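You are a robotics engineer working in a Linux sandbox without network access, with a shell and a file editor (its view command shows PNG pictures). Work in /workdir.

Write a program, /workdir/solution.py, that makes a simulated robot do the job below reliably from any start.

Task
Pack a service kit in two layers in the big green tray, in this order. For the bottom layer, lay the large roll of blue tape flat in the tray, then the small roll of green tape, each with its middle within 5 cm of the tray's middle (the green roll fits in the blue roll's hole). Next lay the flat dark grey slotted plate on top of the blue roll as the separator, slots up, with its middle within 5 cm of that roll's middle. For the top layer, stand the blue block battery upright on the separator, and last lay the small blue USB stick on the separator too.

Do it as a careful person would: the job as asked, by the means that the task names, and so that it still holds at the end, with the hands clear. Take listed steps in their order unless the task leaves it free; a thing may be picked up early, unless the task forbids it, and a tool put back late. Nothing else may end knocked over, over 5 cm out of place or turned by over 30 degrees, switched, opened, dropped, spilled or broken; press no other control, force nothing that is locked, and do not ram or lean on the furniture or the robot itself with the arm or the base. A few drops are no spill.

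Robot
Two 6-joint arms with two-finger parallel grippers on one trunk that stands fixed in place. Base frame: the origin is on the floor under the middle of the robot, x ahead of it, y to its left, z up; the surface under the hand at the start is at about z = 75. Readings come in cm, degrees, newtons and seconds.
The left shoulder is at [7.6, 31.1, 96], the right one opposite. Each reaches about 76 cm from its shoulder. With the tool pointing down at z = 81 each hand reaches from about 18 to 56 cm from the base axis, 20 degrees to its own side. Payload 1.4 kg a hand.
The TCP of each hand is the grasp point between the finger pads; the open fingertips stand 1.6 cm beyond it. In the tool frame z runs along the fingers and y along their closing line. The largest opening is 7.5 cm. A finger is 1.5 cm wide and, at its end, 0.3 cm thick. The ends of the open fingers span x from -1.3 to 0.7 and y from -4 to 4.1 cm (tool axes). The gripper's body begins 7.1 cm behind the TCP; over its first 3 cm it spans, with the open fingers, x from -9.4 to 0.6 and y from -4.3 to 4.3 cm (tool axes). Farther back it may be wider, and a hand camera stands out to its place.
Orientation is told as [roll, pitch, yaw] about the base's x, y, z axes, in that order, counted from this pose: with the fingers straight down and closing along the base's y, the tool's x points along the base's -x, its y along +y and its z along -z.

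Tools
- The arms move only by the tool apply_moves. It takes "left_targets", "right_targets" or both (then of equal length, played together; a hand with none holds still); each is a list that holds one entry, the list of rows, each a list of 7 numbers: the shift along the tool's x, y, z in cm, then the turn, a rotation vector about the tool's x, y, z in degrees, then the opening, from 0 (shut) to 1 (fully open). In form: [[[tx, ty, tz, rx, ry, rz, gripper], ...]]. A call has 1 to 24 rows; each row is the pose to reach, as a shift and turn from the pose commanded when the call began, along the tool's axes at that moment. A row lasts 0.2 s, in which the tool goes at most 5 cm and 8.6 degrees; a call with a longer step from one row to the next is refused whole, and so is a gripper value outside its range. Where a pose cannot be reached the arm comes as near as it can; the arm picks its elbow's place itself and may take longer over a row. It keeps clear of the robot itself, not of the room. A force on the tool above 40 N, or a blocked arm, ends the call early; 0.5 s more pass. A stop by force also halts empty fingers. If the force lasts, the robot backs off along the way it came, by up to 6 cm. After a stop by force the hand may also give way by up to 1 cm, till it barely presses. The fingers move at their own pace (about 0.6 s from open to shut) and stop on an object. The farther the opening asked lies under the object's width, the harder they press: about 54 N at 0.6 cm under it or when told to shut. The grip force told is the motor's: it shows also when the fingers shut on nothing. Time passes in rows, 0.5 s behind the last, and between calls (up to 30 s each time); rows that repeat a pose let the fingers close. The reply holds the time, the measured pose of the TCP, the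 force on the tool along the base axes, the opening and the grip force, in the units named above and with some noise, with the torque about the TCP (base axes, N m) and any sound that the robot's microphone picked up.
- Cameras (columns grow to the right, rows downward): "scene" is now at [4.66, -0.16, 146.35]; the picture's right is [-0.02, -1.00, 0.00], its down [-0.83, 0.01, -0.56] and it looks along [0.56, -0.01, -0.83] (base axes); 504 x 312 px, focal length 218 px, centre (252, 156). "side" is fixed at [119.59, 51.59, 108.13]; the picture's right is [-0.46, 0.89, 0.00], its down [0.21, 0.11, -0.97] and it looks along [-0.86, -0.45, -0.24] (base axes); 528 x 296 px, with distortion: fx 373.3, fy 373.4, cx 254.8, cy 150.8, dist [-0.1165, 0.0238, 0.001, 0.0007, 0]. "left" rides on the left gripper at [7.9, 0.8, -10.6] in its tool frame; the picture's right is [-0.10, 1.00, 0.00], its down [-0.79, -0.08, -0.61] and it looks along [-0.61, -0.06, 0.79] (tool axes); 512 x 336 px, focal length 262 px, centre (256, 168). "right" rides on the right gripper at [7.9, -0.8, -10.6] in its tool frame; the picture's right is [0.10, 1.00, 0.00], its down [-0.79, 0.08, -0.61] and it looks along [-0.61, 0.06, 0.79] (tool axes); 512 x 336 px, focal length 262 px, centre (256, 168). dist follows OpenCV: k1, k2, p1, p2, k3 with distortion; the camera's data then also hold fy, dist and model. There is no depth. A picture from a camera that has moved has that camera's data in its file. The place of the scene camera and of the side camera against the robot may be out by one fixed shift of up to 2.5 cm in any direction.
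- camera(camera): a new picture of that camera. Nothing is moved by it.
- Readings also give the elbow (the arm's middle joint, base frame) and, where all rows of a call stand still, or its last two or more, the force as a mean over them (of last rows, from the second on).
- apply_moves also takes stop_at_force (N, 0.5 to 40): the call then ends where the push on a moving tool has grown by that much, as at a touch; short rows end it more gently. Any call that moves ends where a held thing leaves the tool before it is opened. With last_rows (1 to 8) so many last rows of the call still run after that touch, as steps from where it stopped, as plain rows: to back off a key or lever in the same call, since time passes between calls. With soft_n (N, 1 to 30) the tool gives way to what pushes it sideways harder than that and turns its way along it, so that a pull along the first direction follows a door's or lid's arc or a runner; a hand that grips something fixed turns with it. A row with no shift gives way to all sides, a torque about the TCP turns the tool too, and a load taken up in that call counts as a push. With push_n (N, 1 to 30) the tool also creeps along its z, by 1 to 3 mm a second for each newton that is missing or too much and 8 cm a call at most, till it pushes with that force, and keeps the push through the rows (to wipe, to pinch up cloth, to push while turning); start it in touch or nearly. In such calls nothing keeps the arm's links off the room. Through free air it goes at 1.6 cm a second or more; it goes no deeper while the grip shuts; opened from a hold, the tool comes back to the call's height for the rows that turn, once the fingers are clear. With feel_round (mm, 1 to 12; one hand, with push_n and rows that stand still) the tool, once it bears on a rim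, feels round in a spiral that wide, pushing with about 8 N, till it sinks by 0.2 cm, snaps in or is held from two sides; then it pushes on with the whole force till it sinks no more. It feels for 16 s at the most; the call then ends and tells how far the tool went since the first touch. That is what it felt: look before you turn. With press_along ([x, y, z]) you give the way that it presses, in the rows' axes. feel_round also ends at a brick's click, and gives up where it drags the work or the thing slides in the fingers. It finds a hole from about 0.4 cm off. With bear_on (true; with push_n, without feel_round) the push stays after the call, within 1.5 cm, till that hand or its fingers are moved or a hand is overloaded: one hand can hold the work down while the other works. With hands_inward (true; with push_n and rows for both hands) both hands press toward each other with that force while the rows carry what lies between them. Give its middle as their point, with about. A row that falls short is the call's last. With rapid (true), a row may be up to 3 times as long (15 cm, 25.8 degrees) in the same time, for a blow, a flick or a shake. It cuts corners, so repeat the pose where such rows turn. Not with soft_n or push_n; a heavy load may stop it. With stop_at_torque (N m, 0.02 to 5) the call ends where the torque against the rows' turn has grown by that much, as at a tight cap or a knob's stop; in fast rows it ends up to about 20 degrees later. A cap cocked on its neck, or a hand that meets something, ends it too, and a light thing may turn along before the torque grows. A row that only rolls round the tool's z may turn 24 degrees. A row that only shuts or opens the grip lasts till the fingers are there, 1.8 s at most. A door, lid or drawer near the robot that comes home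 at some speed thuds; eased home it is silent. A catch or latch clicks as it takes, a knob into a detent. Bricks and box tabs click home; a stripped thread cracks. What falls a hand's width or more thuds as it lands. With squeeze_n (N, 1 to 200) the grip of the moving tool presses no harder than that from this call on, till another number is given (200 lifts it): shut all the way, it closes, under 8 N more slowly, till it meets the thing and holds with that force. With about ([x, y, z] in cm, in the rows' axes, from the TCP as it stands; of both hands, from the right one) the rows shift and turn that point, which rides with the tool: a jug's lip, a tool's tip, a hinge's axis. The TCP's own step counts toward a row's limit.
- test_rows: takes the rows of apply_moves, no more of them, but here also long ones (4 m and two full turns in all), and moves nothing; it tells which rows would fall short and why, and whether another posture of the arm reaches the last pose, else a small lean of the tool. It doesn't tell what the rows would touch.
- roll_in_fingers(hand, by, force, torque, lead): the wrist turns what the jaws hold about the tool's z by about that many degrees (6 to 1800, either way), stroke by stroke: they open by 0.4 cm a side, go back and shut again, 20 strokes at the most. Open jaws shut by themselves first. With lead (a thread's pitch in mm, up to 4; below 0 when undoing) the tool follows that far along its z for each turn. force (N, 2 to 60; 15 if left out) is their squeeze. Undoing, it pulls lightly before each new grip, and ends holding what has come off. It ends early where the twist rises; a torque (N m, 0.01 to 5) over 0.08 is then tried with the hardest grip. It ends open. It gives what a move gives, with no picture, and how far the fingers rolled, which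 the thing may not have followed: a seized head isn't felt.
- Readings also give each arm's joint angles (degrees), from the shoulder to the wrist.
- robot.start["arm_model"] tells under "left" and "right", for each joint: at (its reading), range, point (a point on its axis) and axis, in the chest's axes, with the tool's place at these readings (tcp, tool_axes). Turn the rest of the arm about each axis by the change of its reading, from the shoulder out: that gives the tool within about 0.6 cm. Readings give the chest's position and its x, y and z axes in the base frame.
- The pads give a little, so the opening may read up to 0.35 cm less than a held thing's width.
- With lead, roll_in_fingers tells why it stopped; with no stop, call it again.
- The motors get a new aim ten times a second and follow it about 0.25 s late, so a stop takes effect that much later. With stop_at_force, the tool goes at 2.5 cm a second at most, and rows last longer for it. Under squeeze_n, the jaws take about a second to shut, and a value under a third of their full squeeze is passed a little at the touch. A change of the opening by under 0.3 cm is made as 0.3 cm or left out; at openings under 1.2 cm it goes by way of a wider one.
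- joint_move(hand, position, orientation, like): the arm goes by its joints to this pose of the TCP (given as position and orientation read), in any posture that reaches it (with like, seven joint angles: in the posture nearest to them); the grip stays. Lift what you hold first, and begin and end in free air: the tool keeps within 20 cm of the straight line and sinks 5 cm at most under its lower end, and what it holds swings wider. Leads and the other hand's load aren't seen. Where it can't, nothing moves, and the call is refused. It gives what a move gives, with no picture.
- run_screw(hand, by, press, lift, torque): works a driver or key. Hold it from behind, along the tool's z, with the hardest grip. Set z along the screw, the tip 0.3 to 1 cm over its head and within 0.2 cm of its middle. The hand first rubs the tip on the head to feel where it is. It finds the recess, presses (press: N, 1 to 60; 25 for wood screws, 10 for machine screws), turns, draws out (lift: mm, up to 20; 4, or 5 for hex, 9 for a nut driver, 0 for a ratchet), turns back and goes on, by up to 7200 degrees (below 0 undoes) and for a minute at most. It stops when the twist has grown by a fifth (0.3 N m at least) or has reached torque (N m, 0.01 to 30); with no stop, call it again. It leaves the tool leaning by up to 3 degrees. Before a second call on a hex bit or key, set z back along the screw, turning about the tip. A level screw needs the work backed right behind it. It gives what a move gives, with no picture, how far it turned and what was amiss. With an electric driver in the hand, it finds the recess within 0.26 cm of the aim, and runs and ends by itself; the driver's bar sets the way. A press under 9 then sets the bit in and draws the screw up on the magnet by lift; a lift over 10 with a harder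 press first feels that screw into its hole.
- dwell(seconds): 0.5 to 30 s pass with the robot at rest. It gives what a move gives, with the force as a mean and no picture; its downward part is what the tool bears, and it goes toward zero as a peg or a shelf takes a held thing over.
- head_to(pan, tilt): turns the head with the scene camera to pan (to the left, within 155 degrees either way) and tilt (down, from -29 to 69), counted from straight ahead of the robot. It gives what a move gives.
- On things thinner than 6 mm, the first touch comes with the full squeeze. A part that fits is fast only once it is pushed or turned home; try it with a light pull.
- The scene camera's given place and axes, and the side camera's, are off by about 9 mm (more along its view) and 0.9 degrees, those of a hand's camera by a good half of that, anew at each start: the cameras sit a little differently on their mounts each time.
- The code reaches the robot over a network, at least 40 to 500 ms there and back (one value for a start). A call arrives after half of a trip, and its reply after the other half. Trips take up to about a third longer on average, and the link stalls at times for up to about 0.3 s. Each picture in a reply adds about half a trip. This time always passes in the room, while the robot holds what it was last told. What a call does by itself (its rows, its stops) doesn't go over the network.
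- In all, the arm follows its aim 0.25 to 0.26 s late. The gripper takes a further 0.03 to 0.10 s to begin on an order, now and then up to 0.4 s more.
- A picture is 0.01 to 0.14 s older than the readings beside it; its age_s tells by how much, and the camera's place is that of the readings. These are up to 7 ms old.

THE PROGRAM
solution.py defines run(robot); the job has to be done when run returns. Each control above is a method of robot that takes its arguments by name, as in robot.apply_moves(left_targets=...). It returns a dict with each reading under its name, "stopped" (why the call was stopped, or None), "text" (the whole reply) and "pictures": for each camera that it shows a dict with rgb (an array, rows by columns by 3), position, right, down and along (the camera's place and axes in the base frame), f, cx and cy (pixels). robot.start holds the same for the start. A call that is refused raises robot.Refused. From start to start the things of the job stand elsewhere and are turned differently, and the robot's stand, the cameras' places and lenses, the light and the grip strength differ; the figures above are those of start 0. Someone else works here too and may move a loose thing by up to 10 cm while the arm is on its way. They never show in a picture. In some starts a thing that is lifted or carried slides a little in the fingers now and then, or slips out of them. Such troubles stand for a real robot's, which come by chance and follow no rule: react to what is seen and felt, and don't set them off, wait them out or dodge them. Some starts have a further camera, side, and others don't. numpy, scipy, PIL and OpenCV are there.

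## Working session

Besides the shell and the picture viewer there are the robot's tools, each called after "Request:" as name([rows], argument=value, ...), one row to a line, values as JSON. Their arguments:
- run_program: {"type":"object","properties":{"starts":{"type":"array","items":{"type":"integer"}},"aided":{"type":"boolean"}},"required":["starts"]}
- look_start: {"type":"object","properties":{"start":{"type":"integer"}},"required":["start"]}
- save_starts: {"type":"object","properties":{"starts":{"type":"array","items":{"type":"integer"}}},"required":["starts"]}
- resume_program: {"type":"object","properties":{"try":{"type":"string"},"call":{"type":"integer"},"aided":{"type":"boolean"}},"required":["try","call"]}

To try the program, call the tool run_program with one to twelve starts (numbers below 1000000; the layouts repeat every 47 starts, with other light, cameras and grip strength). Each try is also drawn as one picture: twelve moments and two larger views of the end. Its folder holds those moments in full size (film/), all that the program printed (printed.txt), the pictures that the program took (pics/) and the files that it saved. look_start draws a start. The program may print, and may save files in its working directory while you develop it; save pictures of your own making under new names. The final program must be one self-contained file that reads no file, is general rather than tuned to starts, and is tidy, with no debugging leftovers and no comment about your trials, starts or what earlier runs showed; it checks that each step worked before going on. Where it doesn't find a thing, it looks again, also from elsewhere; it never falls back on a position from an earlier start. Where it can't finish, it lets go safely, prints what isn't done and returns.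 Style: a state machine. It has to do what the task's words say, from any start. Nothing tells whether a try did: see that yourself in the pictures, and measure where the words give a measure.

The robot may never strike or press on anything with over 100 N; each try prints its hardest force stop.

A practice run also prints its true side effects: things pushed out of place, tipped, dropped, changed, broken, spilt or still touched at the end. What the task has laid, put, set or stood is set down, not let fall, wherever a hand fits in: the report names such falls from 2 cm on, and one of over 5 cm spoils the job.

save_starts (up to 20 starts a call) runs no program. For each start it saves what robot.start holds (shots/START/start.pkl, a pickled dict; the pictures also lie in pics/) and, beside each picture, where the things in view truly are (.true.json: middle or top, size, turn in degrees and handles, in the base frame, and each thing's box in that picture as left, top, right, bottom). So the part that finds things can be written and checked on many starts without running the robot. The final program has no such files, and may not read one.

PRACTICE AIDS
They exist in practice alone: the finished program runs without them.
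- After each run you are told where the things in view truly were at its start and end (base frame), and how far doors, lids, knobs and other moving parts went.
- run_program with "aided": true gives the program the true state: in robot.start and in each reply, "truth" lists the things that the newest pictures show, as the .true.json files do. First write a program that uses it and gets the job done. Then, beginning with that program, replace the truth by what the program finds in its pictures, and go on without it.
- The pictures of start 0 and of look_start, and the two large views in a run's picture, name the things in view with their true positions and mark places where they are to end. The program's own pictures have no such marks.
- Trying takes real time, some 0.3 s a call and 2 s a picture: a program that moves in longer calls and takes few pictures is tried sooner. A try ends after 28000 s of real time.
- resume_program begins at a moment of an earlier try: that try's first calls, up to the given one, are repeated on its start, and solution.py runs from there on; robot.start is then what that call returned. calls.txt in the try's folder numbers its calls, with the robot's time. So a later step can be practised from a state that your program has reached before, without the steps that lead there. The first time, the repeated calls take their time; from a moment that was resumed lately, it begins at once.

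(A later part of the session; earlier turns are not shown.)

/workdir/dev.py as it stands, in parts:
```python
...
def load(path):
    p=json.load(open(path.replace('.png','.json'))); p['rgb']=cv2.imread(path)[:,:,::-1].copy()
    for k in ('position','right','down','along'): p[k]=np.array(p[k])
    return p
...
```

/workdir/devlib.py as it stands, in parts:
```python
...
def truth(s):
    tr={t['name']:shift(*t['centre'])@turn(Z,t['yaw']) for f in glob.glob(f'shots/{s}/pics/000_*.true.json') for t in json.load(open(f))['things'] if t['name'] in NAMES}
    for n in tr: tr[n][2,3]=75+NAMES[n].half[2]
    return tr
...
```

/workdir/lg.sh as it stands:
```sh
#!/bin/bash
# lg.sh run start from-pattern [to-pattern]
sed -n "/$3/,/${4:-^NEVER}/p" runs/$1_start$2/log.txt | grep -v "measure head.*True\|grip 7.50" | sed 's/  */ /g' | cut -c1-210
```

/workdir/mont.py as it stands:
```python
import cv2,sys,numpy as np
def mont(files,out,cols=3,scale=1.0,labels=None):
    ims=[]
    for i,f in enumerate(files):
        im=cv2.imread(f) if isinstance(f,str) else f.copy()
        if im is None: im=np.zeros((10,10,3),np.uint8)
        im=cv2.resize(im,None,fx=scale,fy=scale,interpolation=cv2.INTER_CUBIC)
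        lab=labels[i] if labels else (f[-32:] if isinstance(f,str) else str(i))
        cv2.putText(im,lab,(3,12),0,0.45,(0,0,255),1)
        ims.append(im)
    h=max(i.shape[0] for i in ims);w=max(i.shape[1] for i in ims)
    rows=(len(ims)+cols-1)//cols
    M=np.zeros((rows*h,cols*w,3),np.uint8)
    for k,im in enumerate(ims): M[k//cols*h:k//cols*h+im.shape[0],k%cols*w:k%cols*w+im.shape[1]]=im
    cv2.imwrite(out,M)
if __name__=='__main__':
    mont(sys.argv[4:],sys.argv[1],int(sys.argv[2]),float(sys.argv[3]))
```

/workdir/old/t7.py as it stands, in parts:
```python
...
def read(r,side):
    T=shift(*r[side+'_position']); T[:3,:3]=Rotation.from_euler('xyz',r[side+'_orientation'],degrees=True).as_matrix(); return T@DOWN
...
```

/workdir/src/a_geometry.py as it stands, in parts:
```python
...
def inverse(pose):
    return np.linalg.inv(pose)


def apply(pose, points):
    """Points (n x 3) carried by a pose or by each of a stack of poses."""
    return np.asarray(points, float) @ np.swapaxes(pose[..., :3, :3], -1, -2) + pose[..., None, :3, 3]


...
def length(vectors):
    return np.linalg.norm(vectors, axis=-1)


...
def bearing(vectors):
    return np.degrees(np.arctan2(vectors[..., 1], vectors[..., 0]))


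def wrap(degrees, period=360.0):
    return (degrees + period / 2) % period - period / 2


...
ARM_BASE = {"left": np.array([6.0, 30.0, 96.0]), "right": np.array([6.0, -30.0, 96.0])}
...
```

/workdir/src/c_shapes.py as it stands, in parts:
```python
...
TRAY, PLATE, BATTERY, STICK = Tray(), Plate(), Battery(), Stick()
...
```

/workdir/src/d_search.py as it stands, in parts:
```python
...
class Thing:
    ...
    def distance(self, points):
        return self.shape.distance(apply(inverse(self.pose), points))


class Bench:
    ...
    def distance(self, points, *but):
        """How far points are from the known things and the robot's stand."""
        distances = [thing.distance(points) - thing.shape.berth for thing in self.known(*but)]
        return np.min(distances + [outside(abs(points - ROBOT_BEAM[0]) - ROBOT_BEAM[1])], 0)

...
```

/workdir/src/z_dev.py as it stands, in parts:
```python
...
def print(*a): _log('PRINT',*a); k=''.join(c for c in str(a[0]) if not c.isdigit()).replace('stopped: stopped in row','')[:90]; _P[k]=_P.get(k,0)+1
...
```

```bash
cd /workdir && cat src/d_search.py; ./lg.sh 030 88 "PLAN battery" | cut -c1-180 | head -70
```

```text
# ---------------------------------------------------------------------------- things on the bench

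# How far a guess may be off: the turn about x, y and z, and the shift along them.
RESTING, TUMBLED = np.array([0, 0, 20, 3, 3, 0]), np.array([15, 15, 20, 3, 3, 2])
UNMOVED = np.array([0, 0, 2, 0.15, 0.15, 0])
GRIPPED, SLID = np.array([1.2, 1.2, 3, 0.4, 0.4, 0.2]), np.array([1.5, 1.5, 8, 0.3, 0.3, 0.35])
WORK_AREA = shift(50, 0, BENCH), 62
ROBOT_BEAM = np.array([3.0, 0.0, 86.0]), np.array([10.0, 40.0, 3.0])


def pick_pixels(image, pixels):
    """Values of an image at some pixels; beyond the picture those of its border."""
    column, row = np.moveaxis(np.clip(np.round(pixels), 0, np.array(image.shape[::-1]) - 1).astype(int), -1, 0)
    return image[row, column]


class ColourMatch:
    """Tells how much more of a shape's colour lies inside its outline than around it."""

    def __init__(self, view, shape):
        self.view, self.shape = view, shape
        evidence = np.where(view.clear, shape.evidence(view.rgb), 0.3)
        self.evidence = np.pad(evidence[1:-1, 1:-1], 1, constant_values=0.3)

    def scores(self, poses):
        view, shape = self.view, self.shape
        scores = np.zeros(len(poses))
        likely = pick_pixels(self.evidence, view.project(apply(poses, shape.probes[1::4]))).mean(1) > 0.32
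        poses, rays = poses[likely], circle(24)[:, :2]
        hull = view.project(apply(poses, shape.hull))
        middle = hull.mean(1, keepdims=True)
        extent = ((hull - middle) @ rays.T).max(1)
        margin = 1 + shape.step * view.focal / view.depth(poses[:, None, :3, 3])
        around = np.hstack([middle + (extent + times * margin)[..., None] * rays for times in (1, 2)])
        inside = view.project(apply(poses, shape.probes))
        scores[likely] = pick_pixels(self.evidence, inside).mean(1) - pick_pixels(self.evidence, around).mean(1)
        return scores

    def best(self, stacks, count, spacing, by_turn):
        """The best of some stacks of poses, leaving out those that are much like a better one."""
        poses = np.concatenate([stack[self.scores(stack) > 0.15] for stack in stacks])
        poses, guesses = poses[np.argsort(-self.scores(poses))], []
        while len(poses) and len(guesses) < count:
            guesses.append(poses[0])
            turned = abs((poses[0, :3, :3] * poses[:, :3, :3]).sum(1)).min(1) < 0.9
            poses = poses[(apart(poses, poses[0]) > spacing) | (turned & by_turn)]
        return guesses


def best_fit(view, shape, trials, standard, calibrate):
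    """The most convincing fit, or None. A trial is a guess, its spread and a handicap."""
    colour, best, best_merit = ColourMatch(view, shape), None, standard.merit
    for guess, spread, handicap in trials:
        result = fit(view, shape, guess, spread, calibrate)
        surprise = result.errors @ inverse(view.doubt) @ result.errors
        apparent = view.camera @ inverse(result.camera) @ result.pose
        merit = result.support + colour.scores(apparent[None])[0] / 2 - surprise / 100 - handicap
        sound = result.support > standard.support and result.seen > standard.seen
        possible = apply(result.pose, shape.hull)[:, 2].min() > BENCH - 0.7 and shape.looks_right(view, apparent)
        if merit > best_merit and sound and possible:
            best, best_merit = result, merit
    return best


@dataclass(eq=False)
class Thing:
    name: str
    shape: Shape
    base: "Thing" = None  # the thing by which its place is set
    pose: np.ndarray = None  # None while it isn't known
    handled: bool = False  # once it was gripped it may lie any way up
    set_down: bool = False  # whether it was set down with care where it is now, and in its turn
    packed: bool = False
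    attempts: int = 0
    tried: list = field(default_factory=list)  # the tool poses with which it was to be gripped

    def __eq__(self, other):
        """A copy with another pose still is the same thing."""
        return isinstance(other, Thing) and self.name == other.name

    def corners(self, margin=0.0):
        return apply(self.pose, box_points(self.shape.half + margin))

    def distance(self, points):
        return self.shape.distance(apply(inverse(self.pose), points))


class Bench:
    """The things of the job, where they are and where they belong."""

    def __init__(self):
        self.tray = Thing("green tray", TRAY)
        self.blue = Thing("blue roll", BLUE_ROLL, self.tray)
        self.green = Thing("green roll", GREEN_ROLL, self.blue)
        self.plate = Thing("slotted plate", PLATE, self.blue)
        self.battery = Thing("battery", BATTERY, self.plate)
        self.stick = Thing("USB stick", STICK, self.plate)
        self.kit = [self.blue, self.green, self.plate, self.battery, self.stick]
        self.overview = None  # the head's view, in which only things other than the job's are left clear

    def known(self, *but):
        return [thing for thing in [self.tray] + self.kit if thing.pose is not None and thing not in but]

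    @property
    def safe_height(self):
        tops = [thing.corners()[:, 2].max() for thing in self.known()]
        return max(tops + [BENCH + 2 * TRAY.half[2]]) + 2.5

    def distance(self, points, *but):
        """How far points are from the known things and the robot's stand."""
        distances = [thing.distance(points) - thing.shape.berth for thing in self.known(*but)]
        return np.min(distances + [outside(abs(points - ROBOT_BEAM[0]) - ROBOT_BEAM[1])], 0)

    def under(self, thing):
        """The things that lie lower than one, or on which the plate may lean."""
        bottom = thing.corners()[:, 2].min()
        return [other for other in self.known(thing)
                if other.corners()[:, 2].max() < bottom + 0.8 or thing == self.plate and other.shape.large]

    def floor(self, thing, spots):
        """The height on which a thing would rest at some spots."""
        points = spots[:, None] + 0.7 * thing.shape.half[:2].min() * circle(8)
        tops = [other.pose[2, 3] + other.shape.top(apply(inverse(other.pose), points)).max(1)
                for other in takewhile(lambda lower: lower != thing, [self.tray] + self.kit)
                if other.shape.large and (other.packed or other is self.tray)]
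        return np.max(tops + [np.full(len(spots), BENCH)], 0)

    def below(self, thing, pose):
        """A pose levelled and moved straight down to where the thing would rest."""
        pose = levelled(pose)
        return shift(z=self.floor(thing, pose[None, :3, 3])[0] - apply(pose, thing.shape.hull)[:, 2].min()) @ pose

    def hidden(self, thing, poses, eyes):
        """The share of a thing that other things hide, for some poses of it or some points of view."""
        corners = apply(poses, thing.shape.hull[::len(thing.shape.hull) // 8]) + 0.2 * Z
        sight = corners + np.arange(0.5, 12, 0.5)[:, None, None, None] * unit(eyes[..., None, :] - corners)
        return (self.distance(sight, thing) < 0).any(0).mean(1)

    def in_sight(self, view, thing, poses):
        """Whether a thing would be plain to see at each of some poses."""
        pixels = view.project(apply(poses, box_points(thing.shape.half + 2 * (X + Y))))
        framed = pick_pixels(np.pad(view.clear, 1), pixels + 1).all(1)
        return framed & (self.hidden(thing, poses, view.camera[:3, 3]) == 0)

    def note_clutter(self, view):
        """Remember where the head's view shows something other than the bench and known things."""
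        self.overview = view.copy()
        self.overview.clear &= cv2.dilate(np.uint8(~is_green(view.rgb)), np.ones((3, 3), np.uint8))
        for thing in self.known():
            self.overview.hide(thing.corners())

    def in_clutter(self, points):
        """Whether points may lie in some other thing that stands on the bench."""
        view, feet = self.overview, points * [1, 1, 0] + BENCH * Z
        inside = [pick_pixels(view.clear, view.project(part)) > 0 for part in (points - 0.5 * Z, feet)]
        return np.all(inside, 0) & (points[..., 2] < BENCH + 6)

    def lattice(self, thing, spot, radius, step):
        """Points around a pose and not far from an arm on which a thing may rest."""
        steps = np.arange(-radius, radius, step)
        spots = spot[:3, 3] * [1, 1, 0] + grid(steps, steps, [BENCH]).T
        spots = spots[(spots[:, 0] > 15) & (np.min([length(spots - base) for base in ARM_BASE.values()], 0) < 78)]
        spots[:, 2] = self.floor(thing, spots)
        return spots

    def guesses(self, view, thing, spot, radius, count, spacing=3, by_turn=True):
        """Likely resting poses of a thing around a pose, by its colour."""
        shape = thing.shape
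        spots = self.lattice(thing, spot, radius, max(shape.step, radius / 100))
        turns = [shape.resting(attitude, yaw)
                 for attitude in shape.attitudes[:None if thing.handled else 1] for yaw in shape.yaws]
        moves = shift(*spots.T) - np.eye(4)
        return ColourMatch(view, shape).best((moves + way for way in turns), count, spacing, by_turn)

    def spots(self, view, thing):
        """Where to look for a thing: where it was, where its colour shows, where it would be hidden, anywhere."""
        likely = [] if thing.pose is None else [thing.pose]
        last_seen = (likely + [self.tray.pose])[0]
        likely += self.guesses(self.mask(view, thing), thing, *WORK_AREA, count=5, spacing=7, by_turn=False)
        points = self.lattice(thing, *WORK_AREA, step=4)
        on_bench = pick_pixels(is_green(view.rgb), view.project(points))
        rest = shift(*points[np.where(points[:, 2] > BENCH, thing.handled, on_bench)].T) @ shift(z=thing.shape.half[2])
        return np.array(likely + list(rest[np.argsort(apart(rest, last_seen) + 30 * self.in_sight(view, thing, rest))]))

    def search(self, view, thing, spot, radius, standard, count=6):
        """The pose of a thing at or around some pose, or None. The view learns from it."""
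        masked = self.mask(view, thing)
        guesses = self.guesses(masked, thing, spot, radius, count) + [self.below(thing, spot)]
        sunk = thing == self.green and self.blue.packed and apart(guesses[0], self.blue.pose) < 3
        shape = SUNK_GREEN_ROLL if sunk else thing.shape
        trials = [(guesses[-1], UNMOVED, 0.15)] + [(spot, TUMBLED, 0.12)] * thing.handled
        for guess in guesses:
            tipped, moved = abs(guess[2, :3] @ spot[2, :3]) < 0.95, apart(guess, spot) > 0.1
            handicap = 0.08 * tipped + 0.12 * (thing.packed and moved)
            if abs(guess[2, :3]).max() > 0.99:
                trials.append((guess, RESTING, handicap))
            if thing.handled:
                trials.append((guess, TUMBLED, handicap + 0.12))
        found = best_fit(masked, shape, trials, standard, calibrate=True)
        if not found:
            return None
        view.learn(found, lasting=shape.large)
        poses = shape.likenesses(found.pose)
        return poses[(poses[:, :3, :3] * spot[:3, :3]).sum((1, 2)).argmax()]

    def locate(self, view, thing, spot, radius, count=6):
        """Look for a thing at and around a pose. Where it is found, its pose is taken over."""
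        pose = self.search(view, thing, spot, radius, thing.shape.standard, count)
        if pose is not None:
            thing.pose = thing.shape.right_way_round(view, pose)
        return pose is not None

    def confirm(self, view, thing):
        """Measure a thing again by as much of it as is in view. Tells whether it has stayed put."""
        before = thing.pose
        self.hide_walls(view, before)
        pose = self.search(view, thing, before, 2.5, LENIENT)
        if pose is None:
            return fit(view, thing.shape, before, np.zeros(6), calibrate=False).seen < LENIENT.seen + 0.1
        thing.pose = thing.shape.right_way_round(view, pose) if thing.handled else pose
        change = difference(before, thing.pose)
        return length(change[:3]) < 15 and length(change[3:]) < 1.8

    def hide_walls(self, view, pose):
        """Take those walls of the tray out of a view that stand between the camera and a pose."""
        for wall in TRAY.walls_between(*apply(inverse(self.tray.pose), [view.camera[:3, 3], pose[:3, 3]])):
            view.hide(apply(self.tray.pose, wall), 4)

    def mask(self, view, thing):
        """The view without what shows of packed things that this one might be mistaken for."""
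        view = view.copy()
        for other in self.known(thing):
            if other.packed and not other.shape.large:
                view.hide(other.corners(0.3))
        if self.plate.packed and not thing.shape.large:
            view.clear[view.covered(apply(self.blue.pose, BLUE_ROLL.hull)) & ~view.covered(self.plate.corners())] = 0
        return view

    def places(self, thing):
        """Poses in which a thing may be packed, and the cost of each."""
        base, rise = thing.base.pose, thing.base.shape.half[2] + thing.shape.half[2]
        spins = turn(Z, np.arange(0, 360, 15))
        if thing == self.blue:
            towards = (ARM_BASE["right"] - base[:3, 3]) * [1, 1, 0]
            nearer = shift(*unit(towards) * np.clip(length(towards) - 50, 0, 2.5))
            return nearer @ base @ shift(z=TRAY.floor + BLUE_ROLL.half[2]) @ spins, 0.0
        if thing == self.green:
            return base @ shift(z=GREEN_ROLL.half[2] - BLUE_ROLL.half[2]) @ spins, 0.0
        if thing == self.plate:
            poses = base @ shift(z=rise) @ turn(Z, np.arange(0, 360, 7.5))
            room = TRAY.distance(apply(inverse(self.tray.pose) @ poses, PLATE.hull)).min(1)
            askew = wrap(bearing(poses[:, :3, 0]) - bearing(base[:3, 3] - ARM_BASE["right"]), 180)
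            return poses, np.where(room > 1.2, np.maximum(2.5 - room, 0) ** 2 + abs(askew) / 20, np.inf)
        if thing == self.battery:
            x, y, yaw = grid((-3, -1.5, 0, 1.5, 3), PLATE.ribs[2:4], np.arange(0, 360, 30))
            poses = base @ shift(x, y, rise) @ turn(Z, yaw)
            farther = length(poses[:, :3, 3] - ARM_BASE["right"]) - length(base[:3, 3] - ARM_BASE["right"])
            costs = 1 - 0.3 * farther + abs(wrap(yaw, 90)) / 100
        else:
            x, y, yaw = grid((-2.5, 0, 2.5), 1.75 * np.arange(-3, 4), np.arange(0, 360, 22.5))
            poses = base @ shift(x, y, rise) @ turn(Z, yaw) @ shift(*-STICK.middle)
            crossing, on_rib = abs(wrap(yaw, 180)), y % 3.5 > 1
            costs = np.where(np.where(on_rib, crossing == 0, crossing > 40), 0.8 * ramp(crossing, 70, 0), np.inf)
            costs += 1.5 * ramp(abs(apply(inverse(base) @ poses, box_points(STICK.half))[..., 0]).max(1), 4.8, 6)
        room = self.distance(apply(poses, box_points(thing.shape.half, (6, 2, 2))), thing, *self.kit[:3]).min(1)
        costs += 2 * np.maximum(apart(poses, self.blue.pose) - 3.5, 0)
        free = (room > 0) & np.isfinite(costs)
        return poses[free], costs[free]

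    def blocked(self, thing, points, margin):
        """Whether something else is near any point, for each of some sets of points."""
        return ((self.distance(points, thing) < margin) | self.in_clutter(points)).any(-1)

    def spare_places(self, arm, thing, attitude):
        """Poses on free parts of the bench where a thing is easy to grip anew, and the cost of each."""
        way, far, yaw = grid(np.arange(-40, 41, 10), (28, 34, 40), np.arange(0, 360, 30))
        spots = shift(*arm.base[:2], BENCH) @ turn(Z, way) @ shift(x=far)
        around = apply(spots, box_points((X + Y) * (thing.shape.half.max() + 2), (7, 7, 1)) + Z)
        free = ~self.blocked(thing, around, 1) & (self.floor(thing, spots[:, :3, 3]) == BENCH)
        costs = abs(wrap(yaw, 180)) / 30 + abs(far - 36) / 20 + abs(way) / 100
        return (spots @ thing.shape.resting(attitude, yaw))[free], costs[free]

    def in_place(self, thing):
        """Whether a thing lies as the job asks, with some room for error."""
        if not thing.set_down or tilt(thing.pose) > 8:
            return False
        x, y, z = (inverse(thing.base.pose) @ thing.pose)[:3, 3]
        if thing in (self.blue, self.green):
            low = thing.pose[2, 3] - thing.shape.half[2] < BENCH + 1
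            return low and apart(thing.pose, self.tray.pose) < 4.5 and (thing == self.blue or np.hypot(x, y) < 1.3)
        on_top = abs(z - thing.shape.half[2] - thing.base.shape.half[2]) < 0.9
        if thing == self.plate:
            return on_top and np.hypot(x, y) < 3.5
        return on_top and abs(x) < 5 and abs(y) < 8
[154] PLAN battery
[154] tug cost 8.02 [63.41 -9.85 76.71] [ 2.75 -4.76 0. ] lean 35.00 [15.27 66.07 54.95 22.28 76.11 10.73]
[154] TUG battery
[158] confirm battery True 0.90/1.0/0.96/0 [ 65.58 -11.83 77.4 ] yaw 95 tilt 0 ERR [ 0.48 0.07 -0. ] yaw 2 truetilt 0
[163] settle [-0.08 -0.48 -0.22]
[171] PRINT battery, tug: the right arm does not follow its aim
[171] RECOVER battery
[171] SURVEY battery
[175] INSPECT battery
[179] measure hand battery True 1.00/1.0/0.95/0 [ 65.49 -11.48 77.4 ] yaw 97 tilt 0 ERR [ 0.19 0.62 -0. ] yaw 2 truetilt 0
[179] PLAN battery
[179] tug cost 8.17 [ 63.69 -10.26 76.55] [ 2.75 -4.76 0. ] lean 45.00 [11.81 65.61 60.33 13.65 61.26 -2.01]
[179] TUG battery
[183] confirm battery True 0.93/1.0/0.91/1 [ 65.67 -11.69 77.4 ] yaw 98 tilt 0 ERR [ 0.37 0.41 -0. ] yaw 3 truetilt 0
[188] settle [ 0.17 -0.3 -0.4 ]
[197] PRINT battery, tug: the right arm does not follow its aim
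[197] RECOVER battery
[197] SURVEY battery
[201] INSPECT battery
[205] measure hand battery True 0.98/1.0/0.96/1 [ 66.21 -12.01 77.4 ] yaw 93 tilt 0 ERR [ 0.61 0.39 -0. ] yaw -2 truetilt 0
[205] PLAN battery
[205] tug cost 7.85 [ 65.4 -10.27 76.55] [-0. -5.5 0. ] lean 45.00 [ 15.53 62.33 67.44 3.7 73.41 -16.44]
[205] TUG battery
[209] confirm battery True 0.93/1.0/0.93/1 [ 66.02 -12.28 77.4 ] yaw 97 tilt 0 ERR [0.42 0.12 0. ] yaw 2 truetilt 0
[214] PRINT battery, tug: the right hand is held up
[214] RECOVER battery
[214] SURVEY battery
[218] INSPECT battery
[222] measure hand battery True 1.00/1.0/0.99/0 [ 65.6 -12.03 77.4 ] yaw 108 tilt 0 ERR [ 0.2 0.47 -0. ] yaw 5 truetilt 0
[222] PLAN battery
[222] plan right cost 4.67 lean 35.00 w 2.60 open 3.90 skew 0.00 q [17.05 65.54 51.18 24.07 89.22 0.15] [ 41.4 46.84 77.15 19.33 76.17 -19.31] place [-3. 1.75 2.9 ]
[222] GRASP battery
[226] confirm battery True 1.00/1.0/0.91/1 [ 65.73 -12.54 77.4 ] yaw 105 tilt 0 ERR [ 0.33 -0.04 0. ] yaw 2 truetilt 0
[228] settle [0. 0.02 0.32]
[233] settle [0.2 0.12 0.43]
[234] grip 0.00 2.57
[234] CARRY battery
[237] SET_DOWN battery
[239] heldfit 0.76/0.5/0.82/0 d [-0.01 -0.19 -0.02 0.12 0.19 -0.02] [47.17 7.81 84.59] yaw 155 tilt 0 ERR [ 0.17 0.51 -0.01] yaw 1 truetilt 1
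[239] measure hand slotted plate True 0.98/0.4/0.43/1 [44.05 5.37 78.4 ] yaw -115 tilt 0 ERR [ 0.25 0.27 -0. ] yaw -179 truetilt 0
[241] settle [ 0.07 -0.04 0.06]
[243] heldfit 0.97/0.5/0.90/0 d [-0. -0.03 0.05 0.04 0.1 -0.09] [46.85 7.5 82.33] yaw 156 tilt 0 ERR [ 0.35 0.4 -0.07] yaw 2 truetilt 1
[243] measure hand slotted plate True 0.98/0.5/0.49/0 [44.12 5.22 78.4 ] yaw -115 tilt 0 ERR [ 0.32 0.12 -0. ] yaw -179 truetilt 0
[244] settle [ 0.09 -0.05 0.01]
[253] touch [ 1. -0.87 0.3 0.32 0.33 -0.1 ]
[254] grip 4.17 4.15
[255] VERIFY battery
[260] measure hand slotted plate True 0.91/0.7/0.70/0 [44.08 5.25 78.4 ] yaw -115 tilt 0 ERR [0.28 0.15 0. ] yaw -179 truetilt 0
[260] measure hand battery True 1.00/1.0/0.96/0 [47.15 7.67 81.3 ] yaw 154 tilt 0 ERR [0.25 0.27 0. ] yaw 0 truetilt 0
[260] SURVEY battery
[263] INSPECT USB stick
[266] measure hand USB stick True 0.95/1.0/0.87/0 [ 76.05 -11.83 75.45] yaw -169 tilt 0 ERR [0.55 0.37 0.05] yaw 1 truetilt 0
[266] PLAN USB stick
[266] tug cost 20.83 [ 71.22 -12.6 76.24] [5.5 0. 0. ] lean 60.00 [ 11.78 66.82 74.41 -21.4 61.67 -77.78]
[266] TUG USB stick
[270] confirm USB stick True 0.93/1.0/0.98/0 [ 75.8 -12.37 75.45] yaw -168 tilt 0 ERR [ 0.3 -0.17 0.05] yaw 2 truetilt 0
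[272] settle [-0.07 -0.11 -0.06]
[282] touch [ 0.38 -0.96 -0.04 0.22 0.02 -0.29]
[283] SURVEY USB stick
[287] INSPECT USB stick
[291] measure hand USB stick True 0.98/1.0/0.89/0 [ 80.35 -10.44 75.45] yaw -156 tilt 0 ERR [0.45 0.66 0.05] yaw 0 truetilt 0
[291] PLAN USB stick
[291] PRINT USB stick, plan: there is no way to get at it
[291] RECOVER USB stick
[291] SURVEY USB stick
[293] INSPECT USB stick
[297] measure hand USB stick True 0.90/1.0/0.90/0 [ 80.85 -11.06 75.45] yaw -157 tilt 0 ERR [0.95 0.04 0.05] yaw -1 truetilt 0
[297] PLAN USB stick
[297] PRINT USB stick, plan: there is no way to get at it
[297] RECOVER USB stick
```

```bash
cd /workdir && cat t52.py t54.py t14.py devlib.py && cat src/z_dev.py
```

```text
import sys
exec(open('devlib.py').read())
def scene(run,n,cal):
    rec=pickle.load(open(f'runs/{run}/rec.pkl','rb')); ds=pickle.load(open(f'runs/{run}/ds.pkl','rb'))
    e=[e for e in ds if e['n']<=n][-1]
    hv=[r[2] for r in rec[:n+1] if r[0]=='camera' and r[1]['camera']=='scene'][-1]
    class R:
        start=rec[0][2]
        def head_to(s,**k): pass
        def camera(s,camera): return hv
    j=Job(R()); b=j.bench
    for t in [b.tray]+b.kit: t.pose,t.packed,t.handled=e['known'][t.name]; t.set_down=t.packed
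    for a in j.arms: a.reading=a.rest
    b.note_clutter(j.head.view())
    j.arms[1].calibration.errors=np.array(cal,float)
    return j,b
if __name__=='__main__':
  for n in (236,265):
    j,b=scene('025_start157',n,[-0.02,0,-0.23,-3.94,0.03,-5.58,-0.27]); a=j.arms[1]; t=b.stick
    t.pose=shift(70.4,-7.1,75.45)@turn(Z,-171)
    print(n,b.tray.pose[:3,3],plan_move(b,a,t))
    for w in circle(12):
        k=plan_tug(b,a,t,w)
        if k: print(w.round(1),k.cost,180-tilt(k.start),a.joints(k.start))
    base=b.tray.pose
    if n==236:
      for d in circle(8):
        b.tray.pose=shift(*4*d)@base
        k=cheapest(*(plan_tug(b,a,t,w) for w in circle(12))); m=plan_move(b,a,t); print('tray',d.round(1),k and k.cost,m and m.cost)
exec(open('t14.py').read().split("if __name__")[0])
new_tug=plan_tug
s=open('old/src_025/f_plan.py').read(); exec(s[s.index('def plan_tug'):s.index('def plan_room')]); old_tug=plan_tug
def d2(b,a,t,k): return k and f'{k.cost:.1f} {k.drag[:2,3].round(1)} '+desc(b,a,t,k.start,0.)+f' ov {-t.distance(apply(k.start,a.outline(0.))).min():.2f} tipd {t.distance(apply(k.start,[[0,0,FINGERTIP]]))[0]:.1f}'
for s in map(int,sys.argv[1:]):
    j,b,t,a=scene(s,4); m=plan_move(b,a,t); print(s,'move',m and round(m.cost,1))
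    for f in old_tug,new_tug:
        t0=time.time(); k=cheapest(*(f(b,a,t,w) for w in circle(12))); print('   ',f'{time.time()-t0:.0f}s',d2(b,a,t,k))
j,b,t,a=scene(2,0); a=j.arms[0]
for x in (75,76,77,78,79,80):
    t.pose=shift(x,23.4,76.25); m=plan_move(b,a,t); print(x,'move',m and round(m.cost,1))
    for f in old_tug,new_tug:
        t0=time.time(); k=cheapest(*(f(b,a,t,w) for w in circle(12))); print('   ',f'{time.time()-t0:.0f}s',d2(b,a,t,k))
import sys
exec(open('devlib.py').read())
def scene(s,upto):
    d=pickle.load(open(f'shots/{s}/start.pkl','rb')); tr=truth(s)
    class R:
        start=d
        def head_to(s,**k): pass
        def camera(s,camera): return d
    j=Job(R()); b=j.bench
    for t in [b.tray]+b.kit: t.pose=[p for n,p in tr.items() if NAMES[n] is t.shape][0]
    b.note_clutter(j.head.view())
    for t in b.kit[:upto]:
        p,c=b.places(t); t.pose=p[np.broadcast_to(c,len(p)).argmin()]; t.packed=True
    return j,b,b.kit[upto],j.arms[1]
def desc(b,a,t,T,op):
    P=apply(T,a.outline(op)); return f'lean {180-tilt(T):.0f} q{a.joints(T)[0][[2,4,5]].round()} room {b.distance(P,t).min():.1f} clut {b.in_clutter(P).sum()}'
if __name__=='__main__':
  for s in map(int,sys.argv[2:]):
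    j,b,t,a=scene(s,int(sys.argv[1])); t0=time.time(); m=plan_move(b,a,t); t1=time.time(); k=cheapest(*(plan_tug(b,a,t,w) for w in circle(12))) if not m or m.cost>4.5 else None
    print(s,f'{t1-t0:.1f}s/{time.time()-t1:.1f}s', m and f'MOVE {m.cost:.1f} {"" if m.base else "RELAY "}w{m.grip.width:.1f} sk{length(difference(m.grip.approach,m.grip.hold)[:3]):.0f} '+desc(b,a,t,t.pose@m.grip.approach,m.grip.opening), k and f'TUG {k.cost:.1f} {k.drag[:2,3].round(1)} '+desc(b,a,t,k.start,0.) or '')
import glob,pickle,json,time
for f in sorted(glob.glob('src/[a-y]_*.py')): exec(compile(open(f).read(),f,'exec'))
from mont import mont
np.set_printoptions(precision=2,suppress=True,linewidth=200)
NAMES={'masking tape':BLUE_ROLL,'insulating tape':GREEN_ROLL,'memory tray':PLATE,'pass tray':TRAY,'block battery':BATTERY,'usb stick':STICK}
def truth(s):
    tr={t['name']:shift(*t['centre'])@turn(Z,t['yaw']) for f in glob.glob(f'shots/{s}/pics/000_*.true.json') for t in json.load(open(f))['things'] if t['name'] in NAMES}
    for n in tr: tr[n][2,3]=75+NAMES[n].half[2]
    return tr
def overlay(v,pairs,S=1.25):
    im=cv2.resize(np.clip(v.rgb*(.6+.4*v.clear[...,None]),0,255).astype(np.uint8)[:,:,::-1],None,fx=S,fy=S,interpolation=cv2.INTER_CUBIC)
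    for sh,T in pairs:
        E=sh.edges((inverse(T)@v.camera)[:3,3],True); P,_,o,f=match_edges(v,E,T,2)
        for u,oo,ff in zip(v.project(P),o,f): cv2.circle(im,tuple((((u+.5)*S-.5)*16).astype(int)),12,(0,255,255) if ff and abs(oo)<1.3 else (0,0,255),-1,cv2.LINE_AA,4)
    return im
def _read(r,side):
    T=shift(*r[side+'_position']); T[:3,:3]=Rotation.from_euler('xyz',r[side+'_orientation'],degrees=True).as_matrix(); return T@DOWN
def _mount(side): return shift(7.95,-.79*MIRROR[side],-10.63)@turn(Z,90-5.6*MIRROR[side])@turn(X,-37.75)
def _calib(pic,side):
    return fit(View(pic,_mount(side),Calibration([.4,.4,.4,.5,.5,.5])),Fingers(7.51),np.eye(4),np.zeros(6)).camera
def _jac(side,T):
    q=joints_for(side,T)[0]; T0=tool_at(side,q); return np.array([difference(T0,t) for t in tool_at(side,q+.1*np.eye(6))]).T*10
def _handview(pic,r,side,M,cal):
    T=_read(r,side); j=_jac(side,T); j[3:]-=_jac(side,shift(42,-30*MIRROR[side],85)@DOWN)[3:]; E=np.c_[j,np.eye(6)[:,3:]]
    T=nudge(E@cal.errors,T[:3,3])@T; v=View(pic,T@M,cal,E,T[:3,3])
    for sg in (-1,1): v.hide(apply(T,finger_points(np.vstack([FINGER_FRONT,FINGER_BACK]),r[side+'_grip_width'],sg)))
    v.hide(apply(T,box_points([5,6,.5])+[-4.4,0,-7.1]))
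    return v
def _headview(pic):
    C=np.eye(4); C[:3]=np.array([pic[k] for k in('right','down','along','position')]).T
    return View(pic,C,Calibration([.7,.7,.7,1.5,1.5,1.5]))
SHAPE={'blue roll':BLUE_ROLL,'green roll':GREEN_ROLL,'slotted plate':PLATE,'green tray':TRAY,'battery':BATTERY,'USB stick':STICK}
def items(pattern,name=None,kind=None,cam='hand',ns=None):
    for d in sorted(glob.glob('runs/'+pattern)):
        try: ds=pickle.load(open(d+'/ds.pkl','rb'))
        except FileNotFoundError: continue
        rec=pickle.load(open(d+'/rec.pkl','rb')); last=None
        for e in ds:
            if (name and e['name']!=name) or (kind and e['kind']!=kind) or (cam and (cam=='head')!=(len(e['doubt'])==6)) or (ns and e['n'] not in ns) or last==(e['n'],e['name'],e['kind']): continue
            last=(e['n'],e['name'],e['kind']); k=e['n']
            while not rec[k][2].get('pictures'): k-=1
            pic=list(rec[k][2]['pictures'].values())[0]; c=Calibration(np.ones(len(e['doubt']))); c.doubt=e["doubt"].copy(); c.drift*=0; c.doubt[-1,-1]+=.07*(len(c.doubt)==7 and d<"runs/009")
            v=View(pic,e['camera'],c,e['effect'],e['pivot']); v.clear=np.unpackbits(e['clear'])[:v.clear.size].reshape(v.clear.shape).copy()
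            t=e['truth'].get(e['name']); e.setdefault('radius',15); e=dict(e,view=v,tag=f"{d[5:].replace('_start','.')}#{e['n']}",true=shift(*t['centre'])@turn(Z,t['yaw']) if t else None)
            b=Bench()
            for th in [b.tray]+b.kit: th.pose,th.packed,th.handled=e['known'][th.name]
            e['bench']=b; e['thing']=[th for th in [b.tray]+b.kit if th.name==e['name']][0]
            yield e
def zoom(v,sh,T,R=60,S=3):
    im=overlay(v,[(sh,T)],S); u=(np.clip(v.project(T[:3,3]),0,[511,335])*S).astype(int); r=int(R*S)
    return np.ascontiguousarray(np.pad(im,((r,r),(r,r),(0,0)))[u[1]:u[1]+2*r,u[0]:u[0]+2*r])
def show(*pairs,cols=2,name=None,kind=None,cam='hand',S=1.25):
    ims=[];labs=[]
    for pat,ns in pairs:
        for e in items(pat,name,kind,cam,ns=ns):
            ims.append(overlay(e['view'],[(e['thing'].shape,e['guesses'][0])],S)); labs.append(e['tag']+' '+e['name'])
    mont(ims,'v/a.png',cols,1.0,labs)
def refit(e,standard=None,count=6):
    b,t,v=e['bench'],e['thing'],e['view']; m=b.mask(v,t); g=b.guesses(m,t,e['guesses'][0],e['radius'],count)
    tr=[(x,RESTING,0) for x in g+[b.below(t,e['guesses'][0])]]+([(x,TUMBLED,.12) for x in g+[e['guesses'][0]]] if t.handled else [])
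    r=best_fit(m,t.shape,tr,standard or t.shape.standard,True)
    if r: r.colour=ColourMatch(m,t.shape).scores(r.pose[None])[0]; v.camera=r.camera
    return r


# ---- DEV ONLY
import pickle as _pk, traceback as _tb, builtins as _b, time as _time
np.set_printoptions(precision=2, suppress=True, linewidth=220)
_L=[]; _REC=[]; _TR={}; _J=[None]; _N=[0]
_TN={'masking tape':'blue roll','insulating tape':'green roll','memory tray':'slotted plate','pass tray':'green tray','block battery':'battery','usb stick':'USB stick'}
def _log(*a): _L.append(f'[{_N[0]}] '+' '.join(f'{x:.2f}' if isinstance(x,float) else str(x) for x in a))
_P={}
def print(*a): _log('PRINT',*a); k=''.join(c for c in str(a[0]) if not c.isdigit()).replace('stopped: stopped in row','')[:90]; _P[k]=_P.get(k,0)+1
class _R:
    def __init__(s,r): s.r=r; s.start=r.start; s.Refused=r.Refused; s._t(r.start); _REC.append(('start',{},s._slim(r.start)))
    def _slim(s,r): return {k:v for k,v in r.items() if k not in('left','right','scene','side')}
    def _t(s,r):
        for t in r.get('truth') or []:
            if t['name'] in _TN: _TR[_TN[t['name']]]=t
    def __getattr__(s,n):
        def f(**k):
            _N[0]+=1
            try: r=getattr(s.r,n)(**k)
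            except s.Refused as e: _REC.append((n,k,str(e))); raise
            s._t(r); _REC.append((n,k,s._slim(r)))
            if r.get('stopped'): _log('STOP',r['stopped'],r['left_position'],r['right_position'],r['left_grip_width'],r['right_grip_width'])
            return r
        return f
def _cmp(name,P):
    t=_TR.get(name)
    if P is None: return 'None'
    return f"{P[:3,3]} yaw {bearing(P[:3,0]):.0f} tilt {tilt(P):.0f}"+(f" ERR {P[:3,3]-t['centre']} yaw {wrap(bearing(P[:3,0])-t['yaw']):.0f} truetilt {t.get('tilt')}" if t else '')
def _wrap(c,n,after):
    g=getattr(c,n) if isinstance(c,type) else c[n]
    def f(*a,**k):
        r=g(*a,**k); after(r,*a,**k); return r
    setattr(c,n,f) if isinstance(c,type) else c.__setitem__(n,f)
_F=[]; _DS=[]
def _keep(kind,v,name,g,radius):
    _DS.append(dict(radius=radius,n=_N[0],kind=kind,name=name,camera=v.camera.copy(),effect=v.effect,pivot=v.pivot,doubt=v.doubt.copy(),clear=np.packbits(v.clear),guesses=list(g),truth=dict(_TR),tool=_J[0].arm.tool,known={t.name:(t.pose,t.packed,t.handled) for t in [_J[0].bench.tray]+_J[0].bench.kit}))
def _before(c,n,before):
    g=getattr(c,n) if isinstance(c,type) else c[n]
    def f(*a,**k):
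        before(*a,**k); return g(*a,**k)
    setattr(c,n,f) if isinstance(c,type) else c.__setitem__(n,f)
_before(Bench,'search',lambda b,v,t,g,r,*a,**k:_keep('rest',v,t.name,[g],r))
_before(globals(),'best_fit',lambda v,sh,tr,*a,**k:k['calibrate'] or _keep('held',v,_J[0].thing.name,[tr[0][0]],0))
def _bf(r,v,sh,tr,*a,**k):
    _F[:]=[f'{r.support:.2f}/{r.seen:.1f}/{ColourMatch(v,sh).scores((v.camera@inverse(r.camera)@r.pose)[None])[0]:.2f}/{r.errors@inverse(v.doubt)@r.errors:.0f}' if r else 'none']
    if not k['calibrate']: _log('  heldfit',_F[0],*(['d',difference(tr[0][0],r.pose),_cmp(_J[0].thing.name,r.pose)] if r else []))
_wrap(globals(),'best_fit',_bf)
_wrap(Bench,'locate',lambda r,b,v,t,g,*a,**k:_log('  measure','head' if len(v.doubt)==6 else 'hand',t.name,r,_F[0],_cmp(t.name,t.pose) if r else g[:3,3]))
_wrap(Bench,'search',lambda r,b,v,t,g,*a,**k:len(v.doubt)==6 and t.name!='green tray' and _log('  measure head',t.name,r is not None,_F[0],_cmp(t.name,r)))
_wrap(Bench,'confirm',lambda r,b,v,t:_log('  confirm',t.name,r,_F[0],_cmp(t.name,t.pose)))
_pt=(lambda r,b,a,t:r and _log('  tug cost',float(r.cost),r.start[:3,3],r.drag[:3,3],'lean',float(180-tilt(r.start)),a.joints(r.start)[0]))
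_wrap(Arm,'settle',lambda r,a,*x,**k:_log('  settle',(x[0]-a.tool)[:3,3]))
_wrap(Arm,'touch_down',lambda r,a,g,*x,**k:_log('  touch',difference(g,a.tool)))
_wrap(Arm,'grip',lambda r,a,*x,**k:_log('  grip',float(a.opening),a.width))
def _pm(r,b,a,t,*x,**k):
    if r is None: return _log('  plan none')
    T=t.pose@r.grip.approach; _log('  plan',a.side,'cost',float(r.cost),'lean',float(180-tilt(T)),'w',float(r.grip.width),'open',float(r.grip.opening),'skew',float(length(difference(r.grip.approach,r.grip.hold)[:3])),'q',a.joints(T)[0],a.joints(r.goal@r.grip.hold)[0],'place',r.place[:3,3])
_wrap(Job,'plan',lambda r,j:_pm(j.moves[0],j.bench,j.arm,j.thing) if r is State.GRASP else _pt(j.stroke,j.bench,j.arm,j.thing))
def _state(n):
    g=getattr(Job,n)
    def f(s): _log(n.upper(),s.thing.name); return g(s)
    setattr(Job,n,f)
for _s in State:
    if _s is not State.DONE: _state(_s.name.lower())
def run(robot):
    t0=_time.process_time()
    try:
        _J[0]=Job(_R(robot)); _J[0].run()
        for a in _J[0].arms: _log('cal',a.calibration.errors)
        for t in _J[0].bench.known(): _log('final',t.name,_cmp(t.name,t.pose))
    except Exception: _log(_tb.format_exc()); _b.print('CRASH',_tb.format_exc()[-500:])
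    finally:
        _b.print(' | '.join(f'{n}x {k}' for k,n in _P.items()))
        _log('cpu',_time.process_time()-t0)
        open('log.txt','w').write('\n'.join(_L)+'\n'); _pk.dump(_REC,open('rec.pkl','wb')); _pk.dump(_DS,open('ds.pkl','wb'))
```

```bash
cd /workdir && python3 - <<'E'
import json,glob,numpy as np
rows=[]
for n in range(47):
    T={}
    for f in glob.glob(f'shots/{n}/pics/*.true.json')+glob.glob(f'shots/{n}/*.true.json'):
        d=json.load(open(f))
        for t in (d if isinstance(d,list) else d.get('things',d.values())):
            T[t['name']]=t
    s=T.get('usb stick'); b=T.get('block battery')
    if n==0: print(s)
    def g(t):
        p=np.array(t.get('middle') or t.get('top'))
        r=np.hypot(p[0]-6,p[1]+30); l=np.hypot(p[0]-6,p[1]-30)
        return min(r,l),p,np.degrees(np.arctan2(p[1]+30,p[0]-6))
    if s and b: rows.append((g(s)[0],n,g(s)[1][:2],s.get('turn'),g(s)[2],g(b)[0]))
for r in sorted(rows,key=lambda r:-r[0])[:16]: print(r)
print(sorted([round(r[5],1) for r in rows])[-10:])
E
```

```text
{'name': 'usb stick', 'centre': [65.0, -21.8, 75.4], 'size': [5.8, 1.8, 0.9], 'yaw': 137.0, 'tilt': 0, 'foot_top_z': [75.0, 75.9]}Traceback (most recent call last):
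  File "<stdin>", line 15, in <module>
  File "<stdin>", line 13, in g
IndexError: too many indices for array: array is 0-dimensional, but 1 were indexed
```

```bash
cd /workdir && cat > t56.py <<'E'
exec(open('devlib.py').read())
rows=[]
for n in range(47):
    tr=truth(n)
    if 'usb stick' not in tr: print(n,'no stick'); continue
    s=tr['usb stick']; d=s[:3,3]-ARM_BASE['right']
    rows.append((round(length(d[:2]),1),n,s[:2,3],round(wrap(bearing(s[:3,0])-bearing(d))),round(float(TRAY.distance(apply(inverse(tr['pass tray']),[s[:3,3]]))[0]),1)))
for r in sorted(rows,key=lambda r:-r[0])[:22]: print(r)
E
python3 t56.py; python3 t14.py 4 41; python3 - <<'E'
import pickle
d=pickle.load(open('/workdir/shots/41/start.pkl','rb'))
for j in d['arm_model']['right']['joints'] if 'joints' in d['arm_model']['right'] else [d['arm_model']['right']]: print(j)
E
```

```text
(np.float64(71.7), 41, array([ 75.5, -12.2]), 176, 10.1)
(np.float64(71.4), 4, array([74.5, -9.9]), 81, 5.3)
(np.float64(69.4), 3, array([ 75.4, -32.1]), 89, 25.9)
(np.float64(68.9), 5, array([ 73.6, -16.6]), -32, 11.0)
(np.float64(68.3), 2, array([ 73.7, -20.7]), 171, 8.4)
(np.float64(68.0), 32, array([ 71., -10.]), 28, 8.3)
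(np.float64(67.4), 19, array([ 71.3, -13.5]), 120, 4.7)
(np.float64(67.4), 43, array([68. , -3.5]), 30, 7.9)
(np.float64(66.3), 23, array([68.1, -6.8]), 130, 5.7)
(np.float64(66.1), 44, array([ 72., -33.]), 4, 19.3)
(np.float64(65.9), 42, array([ 70.9, -18.8]), 115, 6.7)
(np.float64(64.5), 9, array([ 70.5, -28. ]), -123, 12.8)
(np.float64(64.4), 29, array([ 70.2, -24.7]), 131, 16.2)
(np.float64(64.1), 21, array([ 69.9, -25.2]), 92, 6.4)
(np.float64(63.9), 38, array([ 69.8, -26.4]), -21, 21.3)
(np.float64(63.4), 6, array([ 67.9, -16.3]), 75, 15.6)
(np.float64(63.3), 1, array([ 69.3, -27.9]), -120, 7.6)
(np.float64(62.8), 17, array([ 67.9, -19.7]), -56, 13.4)
(np.float64(62.5), 16, array([ 66.2, -13.2]), 165, 3.4)
(np.float64(62.0), 45, array([ 67.7, -23.7]), -42, 8.1)
(np.float64(61.0), 33, array([ 65.5, -16.7]), 72, 8.2)
(np.float64(60.1), 34, array([ 63.9, -13.9]), -149, 14.5)
41 0.1s/2.6s None TUG 17.1 [-2.8 -4.8] lean 60 q[  34.   62. -108.] room 0.3 clut 8
{'at': [40.87, 10.34, 0.0, 87.71, 81.41, 90.2, 40.84], 'range': [[-148.0, 173.0], [-88.0, 118.0], [0.0, 0.0], [2.0, 175.0], [-88.0, 88.0], [2.0, 178.0], [-118.0, 118.0]], 'point': [[6.0, -30.0, -4.09], [7.51, -28.69, 0.0], [7.51, -28.69, 0.0], [11.09, -25.59, 25.97], [30.07, -9.17, 28.48], [33.12, -6.54, 21.12], [30.16, -9.11, 17.55]], 'axis': [[0.0, 0.0, 1.0], [-0.6543, 0.7562, 0.0], [0.0, 0.0, 0.0], [-0.6543, 0.7562, 0.0], [-0.6543, 0.7562, 0.0], [-0.7562, -0.6543, -0.0094], [0.0093, 0.0036, -1.0]], 'slides': [False, False, False, False, False, False, False], 'tcp': [25.88, -9.07, 4.41], 'tool_axes': [[-1.0, -0.0005, -0.0093], [-0.0005, 1.0, 0.0036], [0.0093, 0.0036, -1.0]]}
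```

Request:
look_start(start=41)

```text
time: 0.0
left_position: [26.02, 46.59, 97.44]
left_orientation: [0.7, 0.3, 0.1]
left_wrist_force: [0.5, -0.6, -0.1]
left_moment: [0.01, 0.0, 0.02]
left_grip_width: 7.5
left_gripper_force: 0.0
left_joint angles: [-33.8, 4.9, 0.0, 100.8, 74.2, 90.8, -33.7]
left_elbow: [9.61, 32.39, 122.31]
right_position: [25.88, -9.07, 100.41]
right_orientation: [0.2, -0.5, 0.0]
right_wrist_force: [1.0, 0.2, 0.1]
right_moment: [0.0, -0.01, 0.0]
right_grip_width: 7.5
right_gripper_force: 0.0
right_joint angles: [40.9, 10.3, 0.0, 87.7, 81.4, 90.2, 40.8]
right_elbow: [11.1, -25.6, 122.0]
chest position: [0.0, 0.0, 96.0]
chest axes: [[1.0, -0.0004, 0.0], [0.0004, 1.0, 0.0], [0.0, 0.0, 1.0]]
head pan, tilt: [1.1, 50.9]
pictures: runs/032_start41/pics/000_scene.png, runs/032_start41/pics/000_right.png, runs/032_start41/pics/000_left.png, runs/032_start41/pics/000_side.png
```

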